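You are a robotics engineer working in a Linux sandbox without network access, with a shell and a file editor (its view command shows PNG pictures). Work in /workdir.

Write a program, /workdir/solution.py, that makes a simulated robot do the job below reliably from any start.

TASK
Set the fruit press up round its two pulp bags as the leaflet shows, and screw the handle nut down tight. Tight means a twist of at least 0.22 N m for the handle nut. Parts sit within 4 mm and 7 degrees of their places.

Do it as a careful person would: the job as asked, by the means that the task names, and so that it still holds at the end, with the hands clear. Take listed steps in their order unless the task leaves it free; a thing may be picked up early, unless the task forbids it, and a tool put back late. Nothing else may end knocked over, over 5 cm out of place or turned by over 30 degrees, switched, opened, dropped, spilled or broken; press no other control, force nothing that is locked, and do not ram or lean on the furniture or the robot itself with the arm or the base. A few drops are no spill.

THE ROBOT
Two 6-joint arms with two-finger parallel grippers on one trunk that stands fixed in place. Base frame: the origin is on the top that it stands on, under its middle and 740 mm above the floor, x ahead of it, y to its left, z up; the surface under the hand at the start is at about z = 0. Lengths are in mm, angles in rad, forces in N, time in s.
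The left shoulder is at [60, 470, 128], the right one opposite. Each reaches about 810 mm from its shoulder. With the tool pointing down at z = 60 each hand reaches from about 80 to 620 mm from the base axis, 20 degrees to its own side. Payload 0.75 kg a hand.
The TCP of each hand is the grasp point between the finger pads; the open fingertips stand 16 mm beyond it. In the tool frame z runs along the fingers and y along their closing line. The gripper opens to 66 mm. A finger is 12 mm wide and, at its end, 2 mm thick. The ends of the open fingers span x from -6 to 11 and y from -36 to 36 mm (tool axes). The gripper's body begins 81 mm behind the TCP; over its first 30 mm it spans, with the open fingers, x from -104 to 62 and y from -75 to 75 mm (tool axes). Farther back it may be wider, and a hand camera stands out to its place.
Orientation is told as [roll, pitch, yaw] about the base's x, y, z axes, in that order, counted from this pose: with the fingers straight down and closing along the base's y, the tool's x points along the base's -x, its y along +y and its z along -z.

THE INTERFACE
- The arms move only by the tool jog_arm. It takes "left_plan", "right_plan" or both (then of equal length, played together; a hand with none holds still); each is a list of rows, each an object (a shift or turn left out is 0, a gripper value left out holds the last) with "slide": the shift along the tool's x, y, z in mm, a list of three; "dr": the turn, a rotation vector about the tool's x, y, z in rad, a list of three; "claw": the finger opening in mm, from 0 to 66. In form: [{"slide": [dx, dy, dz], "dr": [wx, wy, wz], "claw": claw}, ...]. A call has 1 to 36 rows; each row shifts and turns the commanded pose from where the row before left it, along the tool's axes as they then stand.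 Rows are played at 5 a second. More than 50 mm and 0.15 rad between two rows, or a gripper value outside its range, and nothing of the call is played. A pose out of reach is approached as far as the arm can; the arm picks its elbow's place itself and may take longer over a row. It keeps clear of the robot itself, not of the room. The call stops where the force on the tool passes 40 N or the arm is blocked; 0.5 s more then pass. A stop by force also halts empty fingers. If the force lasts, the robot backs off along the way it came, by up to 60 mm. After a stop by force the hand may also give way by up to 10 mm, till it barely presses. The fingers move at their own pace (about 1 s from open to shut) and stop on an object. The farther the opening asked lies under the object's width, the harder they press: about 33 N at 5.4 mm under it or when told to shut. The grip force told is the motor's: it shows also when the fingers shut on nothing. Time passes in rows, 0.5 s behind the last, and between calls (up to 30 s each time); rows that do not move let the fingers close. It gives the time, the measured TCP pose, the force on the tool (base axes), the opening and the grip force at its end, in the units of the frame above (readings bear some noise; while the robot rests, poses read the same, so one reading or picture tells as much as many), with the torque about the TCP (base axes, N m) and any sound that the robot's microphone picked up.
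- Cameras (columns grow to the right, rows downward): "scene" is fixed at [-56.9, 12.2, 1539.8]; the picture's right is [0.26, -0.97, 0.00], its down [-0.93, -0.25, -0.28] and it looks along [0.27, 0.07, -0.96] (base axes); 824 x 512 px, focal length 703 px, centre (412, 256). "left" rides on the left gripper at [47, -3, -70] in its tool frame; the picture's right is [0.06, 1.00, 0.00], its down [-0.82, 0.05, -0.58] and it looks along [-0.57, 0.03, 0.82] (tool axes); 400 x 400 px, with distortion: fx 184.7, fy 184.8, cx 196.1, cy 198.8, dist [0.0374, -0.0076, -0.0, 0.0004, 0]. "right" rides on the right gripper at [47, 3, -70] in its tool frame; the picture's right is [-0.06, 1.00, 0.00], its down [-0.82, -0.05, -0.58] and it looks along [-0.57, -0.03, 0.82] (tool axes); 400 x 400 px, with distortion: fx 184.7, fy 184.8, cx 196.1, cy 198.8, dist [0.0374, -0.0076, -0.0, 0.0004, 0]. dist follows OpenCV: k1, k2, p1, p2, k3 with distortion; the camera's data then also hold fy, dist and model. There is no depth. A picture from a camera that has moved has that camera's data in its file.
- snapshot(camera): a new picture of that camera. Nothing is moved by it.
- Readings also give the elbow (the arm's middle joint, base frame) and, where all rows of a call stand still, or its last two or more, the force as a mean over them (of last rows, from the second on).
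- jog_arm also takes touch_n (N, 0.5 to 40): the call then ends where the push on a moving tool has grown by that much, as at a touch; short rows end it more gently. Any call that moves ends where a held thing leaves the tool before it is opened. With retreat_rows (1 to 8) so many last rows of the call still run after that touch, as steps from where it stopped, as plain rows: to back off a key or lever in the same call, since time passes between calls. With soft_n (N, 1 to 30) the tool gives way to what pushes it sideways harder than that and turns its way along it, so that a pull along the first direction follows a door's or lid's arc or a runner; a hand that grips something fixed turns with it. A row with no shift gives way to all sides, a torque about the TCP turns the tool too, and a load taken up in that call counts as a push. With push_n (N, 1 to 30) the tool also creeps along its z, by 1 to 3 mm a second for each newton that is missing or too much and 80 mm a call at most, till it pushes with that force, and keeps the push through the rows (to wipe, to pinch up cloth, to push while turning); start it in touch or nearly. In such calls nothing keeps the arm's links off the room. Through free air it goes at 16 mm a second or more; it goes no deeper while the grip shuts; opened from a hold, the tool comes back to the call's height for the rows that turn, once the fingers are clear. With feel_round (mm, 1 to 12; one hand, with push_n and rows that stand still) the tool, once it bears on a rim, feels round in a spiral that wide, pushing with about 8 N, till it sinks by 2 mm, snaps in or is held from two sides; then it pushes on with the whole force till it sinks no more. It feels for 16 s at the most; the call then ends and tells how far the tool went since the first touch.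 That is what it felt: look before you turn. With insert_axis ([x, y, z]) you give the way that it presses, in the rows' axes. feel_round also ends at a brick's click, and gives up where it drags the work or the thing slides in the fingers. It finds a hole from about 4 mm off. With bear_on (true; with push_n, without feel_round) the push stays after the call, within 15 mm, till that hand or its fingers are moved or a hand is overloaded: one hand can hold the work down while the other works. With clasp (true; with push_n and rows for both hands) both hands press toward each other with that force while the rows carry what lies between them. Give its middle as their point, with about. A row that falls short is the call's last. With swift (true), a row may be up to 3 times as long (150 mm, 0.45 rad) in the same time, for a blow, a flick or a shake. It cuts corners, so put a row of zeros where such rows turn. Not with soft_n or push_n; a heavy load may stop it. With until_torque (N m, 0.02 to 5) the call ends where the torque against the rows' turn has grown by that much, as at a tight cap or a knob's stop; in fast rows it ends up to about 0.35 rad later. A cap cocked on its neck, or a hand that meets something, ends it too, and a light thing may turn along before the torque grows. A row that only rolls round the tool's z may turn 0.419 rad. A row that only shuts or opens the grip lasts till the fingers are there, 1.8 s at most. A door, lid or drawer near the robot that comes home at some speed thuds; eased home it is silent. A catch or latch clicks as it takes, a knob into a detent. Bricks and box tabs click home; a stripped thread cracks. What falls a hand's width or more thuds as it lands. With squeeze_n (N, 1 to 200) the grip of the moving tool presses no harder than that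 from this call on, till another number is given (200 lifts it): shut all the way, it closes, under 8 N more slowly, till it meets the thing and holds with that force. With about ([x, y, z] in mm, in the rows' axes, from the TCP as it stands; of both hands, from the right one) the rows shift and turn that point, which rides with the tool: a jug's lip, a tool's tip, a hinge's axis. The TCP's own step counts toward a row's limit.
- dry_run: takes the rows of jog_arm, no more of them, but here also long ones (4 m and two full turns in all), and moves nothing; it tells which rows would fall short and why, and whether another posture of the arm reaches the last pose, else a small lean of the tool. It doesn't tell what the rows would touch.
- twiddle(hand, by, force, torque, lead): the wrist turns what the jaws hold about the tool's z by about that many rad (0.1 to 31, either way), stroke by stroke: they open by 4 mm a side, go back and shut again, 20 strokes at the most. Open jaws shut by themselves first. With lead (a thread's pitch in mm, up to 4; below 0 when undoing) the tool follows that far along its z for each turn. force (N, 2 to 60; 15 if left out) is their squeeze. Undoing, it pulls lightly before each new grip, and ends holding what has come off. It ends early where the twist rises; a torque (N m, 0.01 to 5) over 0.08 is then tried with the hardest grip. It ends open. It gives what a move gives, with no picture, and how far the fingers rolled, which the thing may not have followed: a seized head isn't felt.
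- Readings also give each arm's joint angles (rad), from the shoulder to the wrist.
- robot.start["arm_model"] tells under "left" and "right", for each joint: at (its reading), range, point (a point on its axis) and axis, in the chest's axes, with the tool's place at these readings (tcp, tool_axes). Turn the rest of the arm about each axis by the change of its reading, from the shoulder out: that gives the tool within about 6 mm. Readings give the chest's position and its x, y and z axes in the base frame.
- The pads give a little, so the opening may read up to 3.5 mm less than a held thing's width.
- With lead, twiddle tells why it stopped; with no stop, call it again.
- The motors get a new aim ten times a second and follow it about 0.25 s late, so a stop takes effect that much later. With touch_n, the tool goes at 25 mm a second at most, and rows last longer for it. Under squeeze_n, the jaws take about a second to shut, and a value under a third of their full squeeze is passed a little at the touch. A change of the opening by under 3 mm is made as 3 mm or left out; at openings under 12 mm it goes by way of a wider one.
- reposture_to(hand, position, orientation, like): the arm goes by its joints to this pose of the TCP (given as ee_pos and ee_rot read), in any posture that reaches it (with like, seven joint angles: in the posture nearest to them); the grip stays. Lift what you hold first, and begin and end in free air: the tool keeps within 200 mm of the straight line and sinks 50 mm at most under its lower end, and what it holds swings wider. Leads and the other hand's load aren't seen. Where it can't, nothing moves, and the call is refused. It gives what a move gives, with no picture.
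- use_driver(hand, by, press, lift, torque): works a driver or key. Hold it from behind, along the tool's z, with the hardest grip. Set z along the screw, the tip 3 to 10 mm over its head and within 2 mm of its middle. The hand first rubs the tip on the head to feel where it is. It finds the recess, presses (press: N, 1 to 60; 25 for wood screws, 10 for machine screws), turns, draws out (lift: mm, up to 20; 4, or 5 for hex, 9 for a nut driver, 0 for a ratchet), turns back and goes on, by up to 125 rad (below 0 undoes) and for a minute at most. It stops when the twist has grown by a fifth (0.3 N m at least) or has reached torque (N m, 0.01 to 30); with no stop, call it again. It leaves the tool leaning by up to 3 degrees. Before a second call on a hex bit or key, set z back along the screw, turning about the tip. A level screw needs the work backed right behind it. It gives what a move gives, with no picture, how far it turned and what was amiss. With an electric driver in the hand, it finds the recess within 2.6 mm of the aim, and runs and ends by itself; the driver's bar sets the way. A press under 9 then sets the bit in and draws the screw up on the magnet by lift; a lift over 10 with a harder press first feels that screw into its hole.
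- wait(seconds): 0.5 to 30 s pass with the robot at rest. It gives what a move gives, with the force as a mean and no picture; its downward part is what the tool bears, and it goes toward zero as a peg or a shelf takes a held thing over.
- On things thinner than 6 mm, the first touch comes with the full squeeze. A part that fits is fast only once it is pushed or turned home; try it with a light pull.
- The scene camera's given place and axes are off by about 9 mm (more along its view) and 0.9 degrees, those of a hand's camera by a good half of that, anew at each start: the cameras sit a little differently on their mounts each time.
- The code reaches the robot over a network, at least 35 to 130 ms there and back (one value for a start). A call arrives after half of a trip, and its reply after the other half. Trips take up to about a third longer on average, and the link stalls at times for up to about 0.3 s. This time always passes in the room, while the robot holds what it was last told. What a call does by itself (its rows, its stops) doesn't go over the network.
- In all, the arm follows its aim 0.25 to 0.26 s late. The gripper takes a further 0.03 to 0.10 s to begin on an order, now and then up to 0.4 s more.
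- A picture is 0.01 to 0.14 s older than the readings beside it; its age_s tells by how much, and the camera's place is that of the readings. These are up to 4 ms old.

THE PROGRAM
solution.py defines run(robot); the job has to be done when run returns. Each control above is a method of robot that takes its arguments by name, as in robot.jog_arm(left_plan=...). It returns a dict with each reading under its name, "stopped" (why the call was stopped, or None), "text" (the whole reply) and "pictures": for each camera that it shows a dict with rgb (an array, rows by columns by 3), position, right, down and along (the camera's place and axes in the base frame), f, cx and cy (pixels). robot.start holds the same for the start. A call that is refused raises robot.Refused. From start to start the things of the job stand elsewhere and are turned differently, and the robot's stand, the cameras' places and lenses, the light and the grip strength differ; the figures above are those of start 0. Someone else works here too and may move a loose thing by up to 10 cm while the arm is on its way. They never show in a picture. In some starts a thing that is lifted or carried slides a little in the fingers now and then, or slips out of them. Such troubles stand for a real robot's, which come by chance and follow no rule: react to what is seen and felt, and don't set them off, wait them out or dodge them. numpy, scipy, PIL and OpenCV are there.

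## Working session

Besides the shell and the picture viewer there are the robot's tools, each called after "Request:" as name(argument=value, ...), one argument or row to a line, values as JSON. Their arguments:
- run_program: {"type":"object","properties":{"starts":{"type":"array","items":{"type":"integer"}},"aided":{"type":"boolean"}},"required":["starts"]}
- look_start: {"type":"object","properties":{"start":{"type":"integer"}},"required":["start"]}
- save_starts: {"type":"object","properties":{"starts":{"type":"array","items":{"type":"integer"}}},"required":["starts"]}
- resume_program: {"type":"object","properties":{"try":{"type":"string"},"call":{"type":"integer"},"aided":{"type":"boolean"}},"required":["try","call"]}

Start 0 reads:
time: 0.0
left_ee_pos: [289.0, 204.9, 294.6]
left_ee_rot: [0.012, 0.009, 0.0]
left_ft_force: [0.0, -0.6, 0.2]
left_ft_torque: [-0.02, 0.0, -0.02]
left_grip_width: 66.0
left_gripper_force: 0.0
left_joint angles: [0.859, 0.003, 0.0, 1.344, 0.0, 1.808, 0.857]
left_elbow: [100.0, 424.1, 428.0]
right_ee_pos: [346.0, -70.4, 254.0]
right_ee_rot: [-0.014, 0.011, 0.005]
right_ft_force: [0.2, 0.8, 0.4]
right_ft_torque: [0.01, 0.0, 0.0]
right_grip_width: 66.0
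right_gripper_force: 0.1
right_joint angles: [0.949, 0.583, 0.0, 0.62, 0.002, 1.957, 0.944]
right_elbow: [185.0, -294.8, 346.1]
chest position: [0.1, -0.3, 127.9]
chest axes: [[1.0, 0.0004, 0.0], [-0.0004, 1.0, 0.0], [0.0, 0.0, 1.0]]
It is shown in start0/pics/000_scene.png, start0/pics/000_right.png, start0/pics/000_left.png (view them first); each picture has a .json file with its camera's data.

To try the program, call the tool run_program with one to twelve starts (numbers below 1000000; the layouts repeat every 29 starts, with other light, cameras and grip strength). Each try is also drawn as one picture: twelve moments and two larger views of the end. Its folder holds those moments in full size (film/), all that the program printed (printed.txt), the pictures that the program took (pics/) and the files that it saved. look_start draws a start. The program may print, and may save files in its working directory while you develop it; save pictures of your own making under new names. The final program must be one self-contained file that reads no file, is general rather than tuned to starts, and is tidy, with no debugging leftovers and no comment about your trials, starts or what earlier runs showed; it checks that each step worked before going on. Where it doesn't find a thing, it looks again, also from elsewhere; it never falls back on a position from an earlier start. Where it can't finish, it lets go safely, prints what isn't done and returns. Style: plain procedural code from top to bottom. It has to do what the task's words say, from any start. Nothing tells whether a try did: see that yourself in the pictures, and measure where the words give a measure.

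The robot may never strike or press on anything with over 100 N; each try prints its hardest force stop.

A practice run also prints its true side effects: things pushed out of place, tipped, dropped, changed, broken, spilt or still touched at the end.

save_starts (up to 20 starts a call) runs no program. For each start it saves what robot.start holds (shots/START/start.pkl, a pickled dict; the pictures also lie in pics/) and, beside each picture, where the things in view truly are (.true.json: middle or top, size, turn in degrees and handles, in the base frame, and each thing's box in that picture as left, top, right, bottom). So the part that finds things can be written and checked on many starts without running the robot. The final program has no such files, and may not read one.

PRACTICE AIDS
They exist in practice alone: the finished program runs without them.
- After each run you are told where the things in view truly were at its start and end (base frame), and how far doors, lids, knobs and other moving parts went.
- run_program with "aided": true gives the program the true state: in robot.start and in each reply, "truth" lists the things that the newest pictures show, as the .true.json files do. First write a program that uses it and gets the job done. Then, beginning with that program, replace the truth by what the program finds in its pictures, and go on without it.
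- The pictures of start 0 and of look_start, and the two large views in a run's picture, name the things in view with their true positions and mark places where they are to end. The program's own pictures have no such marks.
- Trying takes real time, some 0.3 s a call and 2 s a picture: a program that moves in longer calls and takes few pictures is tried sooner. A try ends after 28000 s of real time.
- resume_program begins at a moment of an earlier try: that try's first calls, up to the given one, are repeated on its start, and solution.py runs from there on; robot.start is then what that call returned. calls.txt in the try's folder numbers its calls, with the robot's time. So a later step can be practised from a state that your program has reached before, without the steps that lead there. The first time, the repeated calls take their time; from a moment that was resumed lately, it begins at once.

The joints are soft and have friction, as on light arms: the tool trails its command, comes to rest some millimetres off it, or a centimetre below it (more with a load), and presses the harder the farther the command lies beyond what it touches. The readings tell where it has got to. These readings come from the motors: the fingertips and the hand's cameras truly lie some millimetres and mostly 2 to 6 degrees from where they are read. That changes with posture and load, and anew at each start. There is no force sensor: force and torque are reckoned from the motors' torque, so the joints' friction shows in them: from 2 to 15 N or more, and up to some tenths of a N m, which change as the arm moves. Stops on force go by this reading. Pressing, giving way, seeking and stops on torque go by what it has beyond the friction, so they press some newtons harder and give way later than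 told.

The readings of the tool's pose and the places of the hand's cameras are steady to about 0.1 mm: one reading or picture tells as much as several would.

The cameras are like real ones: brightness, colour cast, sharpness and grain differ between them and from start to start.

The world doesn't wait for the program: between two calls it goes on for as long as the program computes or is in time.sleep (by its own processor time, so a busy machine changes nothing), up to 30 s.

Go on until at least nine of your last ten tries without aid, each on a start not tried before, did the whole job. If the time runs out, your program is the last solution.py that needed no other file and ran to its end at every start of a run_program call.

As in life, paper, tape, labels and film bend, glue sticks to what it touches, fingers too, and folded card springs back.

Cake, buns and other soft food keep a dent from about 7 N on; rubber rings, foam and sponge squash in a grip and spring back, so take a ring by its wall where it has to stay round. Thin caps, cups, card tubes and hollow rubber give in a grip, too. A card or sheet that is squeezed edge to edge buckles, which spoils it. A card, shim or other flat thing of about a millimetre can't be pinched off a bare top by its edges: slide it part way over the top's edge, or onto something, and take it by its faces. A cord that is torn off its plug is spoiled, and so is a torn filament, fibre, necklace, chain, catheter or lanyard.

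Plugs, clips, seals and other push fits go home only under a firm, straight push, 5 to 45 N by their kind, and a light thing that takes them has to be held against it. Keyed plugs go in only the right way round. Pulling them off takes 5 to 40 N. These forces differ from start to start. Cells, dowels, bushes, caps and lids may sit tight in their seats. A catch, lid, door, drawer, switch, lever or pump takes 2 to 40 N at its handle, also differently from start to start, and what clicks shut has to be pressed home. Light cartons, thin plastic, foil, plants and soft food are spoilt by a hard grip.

```bash
cd /workdir; ls -laR . | head -50; for f in start0/pics/*.json; do echo $f; cat $f; echo; done; nproc; python3 -V
```

```text
.:
total 16
drwxr-xr-x  4 agent agent 4096 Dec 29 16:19 .
drwxr-xr-x 22 root  root  4096 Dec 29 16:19 ..
drwxr-xr-x  2 agent agent 4096 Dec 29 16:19 pics
drwxr-xr-x  3 agent agent 4096 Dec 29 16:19 start0

./pics:
total 8
drwxr-xr-x 2 agent agent 4096 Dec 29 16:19 .
drwxr-xr-x 4 agent agent 4096 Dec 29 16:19 ..

./start0:
total 12
drwxr-xr-x 3 agent agent 4096 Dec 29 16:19 .
drwxr-xr-x 4 agent agent 4096 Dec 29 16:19 ..
drwxr-xr-x 2 agent agent 4096 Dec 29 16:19 pics

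./start0/pics:
total 1084
drwxr-xr-x 2 agent agent   4096 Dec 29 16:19 .
drwxr-xr-x 3 agent agent   4096 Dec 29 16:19 ..
-rw-r--r-- 1 agent agent    270 Jan  1  1970 000_left.json
-rw-r--r-- 1 agent agent 222996 Jan  1  1970 000_left.png
-rw-r--r-- 1 agent agent    273 Jan  1  1970 000_right.json
-rw-r--r-- 1 agent agent 237926 Jan  1  1970 000_right.png
-rw-r--r-- 1 agent agent    194 Jan  1  1970 000_scene.json
-rw-r--r-- 1 agent agent 621595 Jan  1  1970 000_scene.png
start0/pics/000_left.json
{"position": [242.6, 201.6, 364.5], "right": [-0.0595, 0.9982, 0.012], "down": [0.8223, 0.0423, 0.5674], "along": [0.5657, 0.0437, -0.8234], "f": 184.7, "cx": 196.1, "cy": 198.8, "fy": 184.8, "dist": [0.0374, -0.0076, -0.0, 0.0004, 0], "model": "radial", "age_s": 0.053}
start0/pics/000_right.json
{"position": [299.1, -67.0, 324.3], "right": [0.0534, 0.9984, -0.0148], "down": [0.8234, -0.0357, 0.5663], "along": [0.5649, -0.0424, -0.8241], "f": 184.7, "cx": 196.1, "cy": 198.8, "fy": 184.8, "dist": [0.0374, -0.0076, -0.0, 0.0004, 0], "model": "radial", "age_s": 0.024}
start0/pics/000_scene.json
{"position": [-56.9, 12.2, 1539.8], "right": [0.2601, -0.9656, 0.0], "down": [-0.9266, -0.2496, -0.2812], "along": [0.2715, 0.0731, -0.9597], "f": 703.4, "cx": 412.0, "cy": 256.0, "age_s": 0.03}
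2
Python 3.13.15
```

View /workdir/start0/pics/000_scene.png

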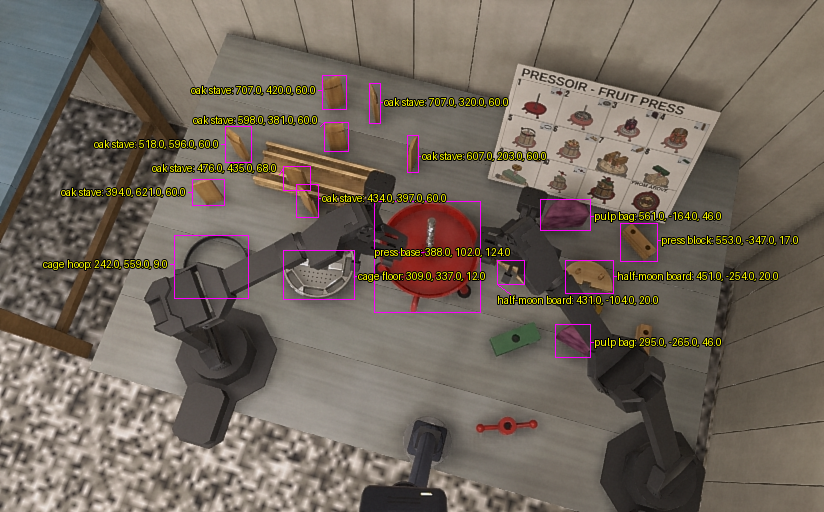

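View /workdir/start0/pics/000_right.png

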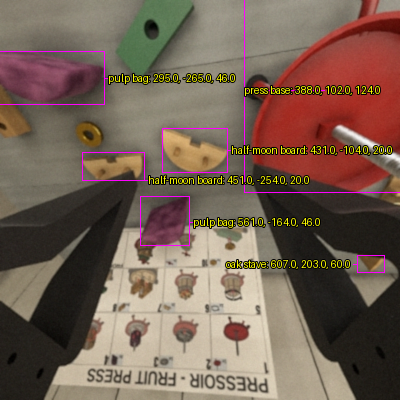

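View /workdir/start0/pics/000_left.png

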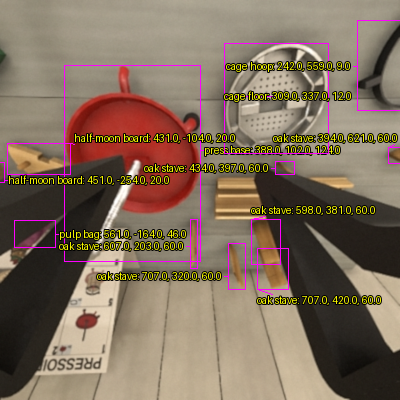

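Request:
save_starts(
  starts=[0,1,2,3,4,5,6,7,8,9,10,11,12,13,14,15,16,17,18,19],
)

```text
shots/0: start.pkl, pics/000_scene.true.json, pics/000_right.true.json, pics/000_left.true.json
shots/1: start.pkl, pics/000_scene.true.json, pics/000_right.true.json, pics/000_left.true.json
shots/2: start.pkl, pics/000_scene.true.json, pics/000_right.true.json, pics/000_left.true.json
shots/3: start.pkl, pics/000_scene.true.json, pics/000_right.true.json, pics/000_left.true.json
shots/4: start.pkl, pics/000_scene.true.json, pics/000_right.true.json, pics/000_left.true.json
shots/5: start.pkl, pics/000_scene.true.json, pics/000_right.true.json, pics/000_left.true.json
shots/6: start.pkl, pics/000_scene.true.json, pics/000_right.true.json, pics/000_left.true.json
shots/7: start.pkl, pics/000_scene.true.json, pics/000_right.true.json, pics/000_left.true.json
shots/8: start.pkl, pics/000_scene.true.json, pics/000_right.true.json, pics/000_left.true.json
shots/9: start.pkl, pics/000_scene.true.json, pics/000_right.true.json, pics/000_left.true.json
shots/10: start.pkl, pics/000_scene.true.json, pics/000_right.true.json, pics/000_left.true.json
shots/11: start.pkl, pics/000_scene.true.json, pics/000_right.true.json, pics/000_left.true.json
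shots/12: start.pkl, pics/000_scene.true.json, pics/000_right.true.json, pics/000_left.true.json
shots/13: start.pkl, pics/000_scene.true.json, pics/000_right.true.json, pics/000_left.true.json
shots/14: start.pkl, pics/000_scene.true.json, pics/000_right.true.json, pics/000_left.true.json
shots/15: start.pkl, pics/000_scene.true.json, pics/000_right.true.json, pics/000_left.true.json
shots/16: start.pkl, pics/000_scene.true.json, pics/000_right.true.json, pics/000_left.true.json
shots/17: start.pkl, pics/000_scene.true.json, pics/000_right.true.json, pics/000_left.true.json
shots/18: start.pkl, pics/000_scene.true.json, pics/000_right.true.json, pics/000_left.true.json
shots/19: start.pkl, pics/000_scene.true.json, pics/000_right.true.json, pics/000_left.true.json
```

```bash
cd /workdir; ls shots/0/pics; cat shots/0/pics/000_scene.true.json; echo; cat shots/0/pics/000_right.true.json; python3 -c "
import pickle
d=pickle.load(open('shots/0/start.pkl','rb'))
for k,v in d.items():
    if k!='pictures': print(k,':',v)
print({k:{a:(b if a!='rgb' else b.shape) for a,b in v.items()} for k,v in d['pictures'].items()})
"; pip list 2>/dev/null; free -g; which gcc g++ cc clang
```

```text
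000_left.json
000_left.png
000_left.true.json
000_right.json
000_right.png
000_right.true.json
000_scene.json
000_scene.png
000_scene.true.json
{"time_s": 0.0, "things": [{"name": "press base", "centre": [388.0, 102.0, 124.0], "size": [226.0, 267.0, 256.0], "yaw": -90.0, "tilt": 0, "foot_top_z": [-4.0, 253.0], "box": [374, 201, 480, 312]}, {"name": "cage floor", "centre": [309.0, 337.0, 12.0], "size": [160.0, 160.0, 24.0], "yaw": -83.0, "tilt": 0, "foot_top_z": [0.0, 24.0], "box": [283, 250, 354, 299]}, {"name": "oak stave", "centre": [707.0, 420.0, 60.0], "size": [42.0, 13.0, 120.0], "yaw": 126.0, "tilt": 0, "foot_top_z": [0.0, 120.0], "box": [322, 75, 346, 109]}, {"name": "oak stave", "centre": [476.0, 435.0, 68.0], "size": [42.0, 13.0, 120.0], "yaw": -90.0, "tilt": 0, "foot_top_z": [8.0, 128.0], "box": [283, 166, 310, 190]}, {"name": "oak stave", "centre": [607.0, 203.0, 60.0], "size": [42.0, 13.0, 120.0], "yaw": -4.0, "tilt": 0, "foot_top_z": [0.0, 120.0], "box": [407, 135, 418, 172]}, {"name": "oak stave", "centre": [707.0, 320.0, 60.0], "size": [42.0, 13.0, 120.0], "yaw": -151.0, "tilt": 0, "foot_top_z": [0.0, 120.0], "box": [369, 83, 380, 123]}, {"name": "oak stave", "centre": [434.0, 397.0, 60.0], "size": [42.0, 13.0, 120.0], "yaw": -124.0, "tilt": 0, "foot_top_z": [0.0, 120.0], "box": [296, 184, 318, 217]}, {"name": "oak stave", "centre": [394.0, 621.0, 60.0], "size": [42.0, 13.0, 120.0], "yaw": -55.0, "tilt": 0, "foot_top_z": [0.0, 120.0], "box": [192, 179, 224, 205]}, {"name": "oak stave", "centre": [518.0, 596.0, 60.0], "size": [42.0, 13.0, 120.0], "yaw": 67.0, "tilt": 0, "foot_top_z": [0.0, 120.0], "box": [225, 126, 251, 162]}, {"name": "oak stave", "centre": [598.0, 381.0, 60.0], "size": [42.0, 13.0, 120.0], "yaw": 113.0, "tilt": 0, "foot_top_z": [0.0, 120.0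], "box": [324, 122, 348, 151]}, {"name": "cage hoop", "centre": [242.0, 559.0, 9.0], "size": [188.0, 146.0, 18.0], "yaw": -65.0, "tilt": 0, "foot_top_z": [0.0, 18.0], "box": [174, 235, 248, 298]}, {"name": "pulp bag", "centre": [295.0, -265.0, 46.0], "size": [103.0, 41.0, 92.0], "yaw": -106.0, "tilt": 0, "foot_top_z": [0.0, 92.0], "box": [555, 324, 590, 357]}, {"name": "half-moon board", "centre": [431.0, -104.0, 20.0], "size": [117.0, 58.0, 40.0], "yaw": -115.0, "tilt": 0, "foot_top_z": [0.0, 40.0], "box": [497, 260, 524, 284]}, {"name": "press block", "centre": [553.0, -347.0, 17.0], "size": [24.0, 82.0, 34.0], "yaw": 144.0, "tilt": 0, "foot_top_z": [0.0, 34.0], "box": [620, 223, 657, 261]}, {"name": "pulp bag", "centre": [561.0, -164.0, 46.0], "size": [103.0, 41.0, 92.0], "yaw": -69.0, "tilt": 0, "foot_top_z": [0.0, 92.0], "box": [540, 199, 590, 230]}, {"name": "half-moon board", "centre": [451.0, -254.0, 20.0], "size": [117.0, 58.0, 40.0], "yaw": -89.0, "tilt": 0, "foot_top_z": [0.0, 40.0], "box": [565, 260, 613, 293]}]}
{"time_s": 0.0, "things": [{"name": "press base", "centre": [388.0, 102.0, 124.0], "size": [226.0, 267.0, 256.0], "yaw": -90.0, "tilt": 0, "foot_top_z": [-4.0, 253.0], "box": [244, -9, 404, 192]}, {"name": "cage floor", "centre": [309.0, 337.0, 12.0], "size": [160.0, 160.0, 24.0], "yaw": -83.0, "tilt": 0, "foot_top_z": [0.0, 24.0]}, {"name": "oak stave", "centre": [707.0, 420.0, 60.0], "size": [42.0, 13.0, 120.0], "yaw": 126.0, "tilt": 0, "foot_top_z": [0.0, 120.0]}, {"name": "oak stave", "centre": [476.0, 435.0, 68.0], "size": [42.0, 13.0, 120.0], "yaw": -90.0, "tilt": 0, "foot_top_z": [8.0, 128.0]}, {"name": "oak stave", "centre": [607.0, 203.0, 60.0], "size": [42.0, 13.0, 120.0], "yaw": -4.0, "tilt": 0, "foot_top_z": [0.0, 120.0], "box": [357, 255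, 384, 272]}, {"name": "oak stave", "centre": [707.0, 320.0, 60.0], "size": [42.0, 13.0, 120.0], "yaw": -151.0, "tilt": 0, "foot_top_z": [0.0, 120.0]}, {"name": "oak stave", "centre": [434.0, 397.0, 60.0], "size": [42.0, 13.0, 120.0], "yaw": -124.0, "tilt": 0, "foot_top_z": [0.0, 120.0]}, {"name": "oak stave", "centre": [394.0, 621.0, 60.0], "size": [42.0, 13.0, 120.0], "yaw": -55.0, "tilt": 0, "foot_top_z": [0.0, 120.0]}, {"name": "oak stave", "centre": [518.0, 596.0, 60.0], "size": [42.0, 13.0, 120.0], "yaw": 67.0, "tilt": 0, "foot_top_z": [0.0, 120.0]}, {"name": "oak stave", "centre": [598.0, 381.0, 60.0], "size": [42.0, 13.0, 120.0], "yaw": 113.0, "tilt": 0, "foot_top_z": [0.0, 120.0]}, {"name": "cage hoop", "centre": [242.0, 559.0, 9.0], "size": [188.0, 146.0, 18.0], "yaw": -65.0, "tilt": 0, "foot_top_z": [0.0, 18.0]}, {"name": "pulp bag", "centre": [295.0, -265.0, 46.0], "size": [103.0, 41.0, 92.0], "yaw": -106.0, "tilt": 0, "foot_top_z": [0.0, 92.0], "box": [-10, 51, 104, 104]}, {"name": "half-moon board", "centre": [431.0, -104.0, 20.0], "size": [117.0, 58.0, 40.0], "yaw": -115.0, "tilt": 0, "foot_top_z": [0.0, 40.0], "box": [162, 128, 227, 172]}, {"name": "press block", "centre": [553.0, -347.0, 17.0], "size": [24.0, 82.0, 34.0], "yaw": 144.0, "tilt": 0, "foot_top_z": [0.0, 34.0]}, {"name": "pulp bag", "centre": [561.0, -164.0, 46.0], "size": [103.0, 41.0, 92.0], "yaw": -69.0, "tilt": 0, "foot_top_z": [0.0, 92.0], "box": [140, 196, 189, 245]}, {"name": "half-moon board", "centre": [451.0, -254.0, 20.0], "size": [117.0, 58.0, 40.0], "yaw": -89.0, "tilt": 0, "foot_top_z": [0.0, 40.0], "box": [82, 152, 144, 180]}]}stopped : None
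text : time: 0.0
left_ee_pos: [289.0, 204.9, 294.6]
left_ee_rot: [0.012, 0.009, 0.0]
left_ft_force: [0.0, -0.6, 0.2]
left_ft_torque: [-0.02, 0.0, -0.02]
left_grip_width: 66.0
left_gripper_force: 0.0
left_joint angles: [0.859, 0.003, 0.0, 1.344, 0.0, 1.808, 0.857]
left_elbow: [100.0, 424.1, 428.0]
right_ee_pos: [346.0, -70.4, 254.0]
right_ee_rot: [-0.014, 0.011, 0.005]
right_ft_force: [0.2, 0.8, 0.4]
right_ft_torque: [0.01, 0.0, 0.0]
right_grip_width: 66.0
right_gripper_force: 0.1
right_joint angles: [0.949, 0.583, 0.0, 0.62, 0.002, 1.957, 0.944]
right_elbow: [185.0, -294.8, 346.1]
chest position: [0.1, -0.3, 127.9]
chest axes: [[1.0, 0.0004, 0.0], [-0.0004, 1.0, 0.0], [0.0, 0.0, 1.0]]
time : 0.0
left_ee_pos : [289.0, 204.9, 294.6]
left_ee_rot : [0.012, 0.009, 0.0]
left_ft_force : [0.0, -0.6, 0.2]
left_ft_torque : [-0.02, 0.0, -0.02]
left_grip_width : 66.0
left_gripper_force : 0.0
left_joint angles : [0.859, 0.003, 0.0, 1.344, 0.0, 1.808, 0.857]
left_elbow : [100.0, 424.1, 428.0]
right_ee_pos : [346.0, -70.4, 254.0]
right_ee_rot : [-0.014, 0.011, 0.005]
right_ft_force : [0.2, 0.8, 0.4]
right_ft_torque : [0.01, 0.0, 0.0]
right_grip_width : 66.0
right_gripper_force : 0.1
right_joint angles : [0.949, 0.583, 0.0, 0.62, 0.002, 1.957, 0.944]
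right_elbow : [185.0, -294.8, 346.1]
chest position : [0.1, -0.3, 127.9]
chest axes : [[1.0, 0.0004, 0.0], [-0.0004, 1.0, 0.0], [0.0, 0.0, 1.0]]
arm_model : {'left': {'at': [0.8594, 0.00419, 0.0, 1.34355, -0.00052, 1.80903, 0.85731], 'range': [[-3.05433, 3.05433], [-1.81514, 1.22173], [0.0, 0.0], [0.03491, 3.10669], [-3.05433, 3.05433], [-1.8326, 2.19911], [-3.05433, 3.05433]], 'point': [[60.0, 470.0, -48.0], [60.0, 470.0, 0.0], [60.0, 470.0, 0.0], [99.7, 424.0, 299.8], [227.0, 276.2, 344.0], [290.7, 202.3, 366.2], [289.7, 203.6, 261.4]], 'axis': [[0.0, 0.0, -1.0], [0.7575, 0.6529, 0.0], [0.0, 0.0, 0.0], [0.7575, 0.6529, 0.0], [-0.6367, 0.7387, -0.2213], [0.7574, 0.6529, 0.0006], [0.0094, -0.0117, 0.9999]], 'slides': [False, False, False, False, False, False, False], 'tcp': [288.9, 204.7, 166.5], 'tool_axes': [[-1.0, 0.0011, 0.0086], [0.0012, 0.9999, 0.0117], [-0.0086, 0.0117, -0.9999]]}, 'right': {'at': [0.94946, 0.58311, 0.0, 0.61959, 0.00087, 1.95634, 0.94387], 'range': [[-3.05433, 3.05433], [-1.81514, 1.22173], [0.0, 0.0], [0.03491, 3.10669], [-3.05433, 3.05433], [-1.8326, 2.19911], [-3.05433, 3.05433]], 'point': [[60.0, -470.0, -48.0], [60.0, -470.0, 0.0], [60.0, -470.0, 0.0], [185.1, -295.3, 217.7], [293.7, -143.5, 289.6], [348.1, -67.7, 325.6], [346.9, -69.1, 220.9]], 'axis': [[0.0, 0.0, 1.0], [-0.8131, 0.5821, 0.0], [0.0, 0.0, 0.0], [-0.8131, 0.5821, 0.0], [0.5432, 0.7586, 0.3598], [-0.8133, 0.5819, 0.0008], [-0.0109, -0.0138, -0.9998]], 'slides': [False, False, False, False, False, False, False], 'tcp': [346.0, -70.4, 125.9], 'tool_axes': [[-0.9999, -0.005, 0.0102], [-0.0052, 0.9999, -0.0138], [-0.0101, -0.0138, -0.9999]]}}
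{'scene': {'position': array([ -56.9,   12.2, 1539.8]), 'right': array([ 0.2601, -0.9656,  0.    ]), 'down': array([-0.9266, -0.2496, -0.2812]), 'along': array([ 0.2715,  0.0731, -0.9597]), 'f': 703.4, 'cx': 412.0, 'cy': 256.0, 'age_s': 0.03, 'rgb': (512, 824, 3)}, 'right': {'position': array([299.1, -67. , 324.3]), 'right': array([ 0.0534,  0.9984, -0.0148]), 'down': array([ 0.8234, -0.0357,  0.5663]), 'along': array([ 0.5649, -0.0424, -0.8241]), 'f': 184.7, 'cx': 196.1, 'cy': 198.8, 'fy': 184.8, 'dist': array([ 0.0374, -0.0076, -0.    ,  0.0004,  0.    ]), 'model': 'radial', 'age_s': 0.024, 'rgb': (400, 400, 3)}, 'left': {'position': array([242.6, 201.6, 364.5]), 'right': array([-0.0595,  0.9982,  0.012 ]), 'down': array([0.8223, 0.0423, 0.5674]), 'along': array([ 0.5657,  0.0437, -0.8234]), 'f': 184.7, 'cx': 196.1, 'cy': 198.8, 'fy': 184.8, 'dist': array([ 0.0374, -0.0076, -0.    ,  0.0004,  0.    ]), 'model': 'radial', 'age_s': 0.053, 'rgb': (400, 400, 3)}}
               total        used        free      shared  buff/cache   available
Mem:               3           0           3           0           0           3
Swap:              0           0           0which: no gcc in (/usr/local/sbin:/usr/local/bin:/usr/sbin:/usr/bin:/sbin:/bin)
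which: no g++ in (/usr/local/sbin:/usr/local/bin:/usr/sbin:/usr/bin:/sbin:/bin)
which: no cc in (/usr/local/sbin:/usr/local/bin:/usr/sbin:/usr/bin:/sbin:/bin)
which: no clang in (/usr/local/sbin:/usr/local/bin:/usr/sbin:/usr/bin:/sbin:/bin)
```

Request:
save_starts(
  starts=[20,21,22,23,24,25,26,27,28],
)

```text
shots/20: start.pkl, pics/000_scene.true.json, pics/000_right.true.json, pics/000_left.true.json
shots/21: start.pkl, pics/000_scene.true.json, pics/000_right.true.json, pics/000_left.true.json
shots/22: start.pkl, pics/000_scene.true.json, pics/000_right.true.json, pics/000_left.true.json
shots/23: start.pkl, pics/000_scene.true.json, pics/000_right.true.json, pics/000_left.true.json
shots/24: start.pkl, pics/000_scene.true.json, pics/000_right.true.json, pics/000_left.true.json
shots/25: start.pkl, pics/000_scene.true.json, pics/000_right.true.json, pics/000_left.true.json
shots/26: start.pkl, pics/000_scene.true.json, pics/000_right.true.json, pics/000_left.true.json
shots/27: start.pkl, pics/000_scene.true.json, pics/000_right.true.json, pics/000_left.true.json
shots/28: start.pkl, pics/000_scene.true.json, pics/000_right.true.json, pics/000_left.true.json
```

```bash
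cd /workdir; mkdir -p tmp; python3 -c "
import cv2,numpy as np
im=cv2.imread('shots/0/pics/000_scene.png')
cv2.imwrite('tmp/a.png',cv2.resize(im,None,fx=2,fy=2,interpolation=cv2.INTER_CUBIC))
cv2.imwrite('tmp/b.png',cv2.resize(im[55:225,480:730],None,fx=6,fy=6,interpolation=cv2.INTER_CUBIC))
for k in range(5):
  ims=[cv2.imread(f'shots/{i}/pics/000_scene.png') if i<29 else np.zeros_like(im) for i in range(k*6,k*6+6)]
  cv2.imwrite(f'tmp/m{k}.png',np.vstack([np.hstack(ims[j*2:j*2+2]) for j in range(3)]))
"; python3 -c "import numpy,scipy,cv2,PIL;print(numpy.__version__,scipy.__version__,cv2.__version__,PIL.__version__)"; python3 -c "import matplotlib"; python3 -c "import torch"; python3 -c "import sklearn";python3 -c "import mujoco"
```

```text
2.3.5 1.16.1 4.12.0 12.3.0Traceback (most recent call last):
  File "<string>", line 1, in <module>
    import matplotlib
ModuleNotFoundError: No module named 'matplotlib'
Traceback (most recent call last):
  File "<string>", line 1, in <module>
    import torch
ModuleNotFoundError: No module named 'torch'
Traceback (most recent call last):
  File "<string>", line 1, in <module>
    import sklearn
ModuleNotFoundError: No module named 'sklearn'
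```

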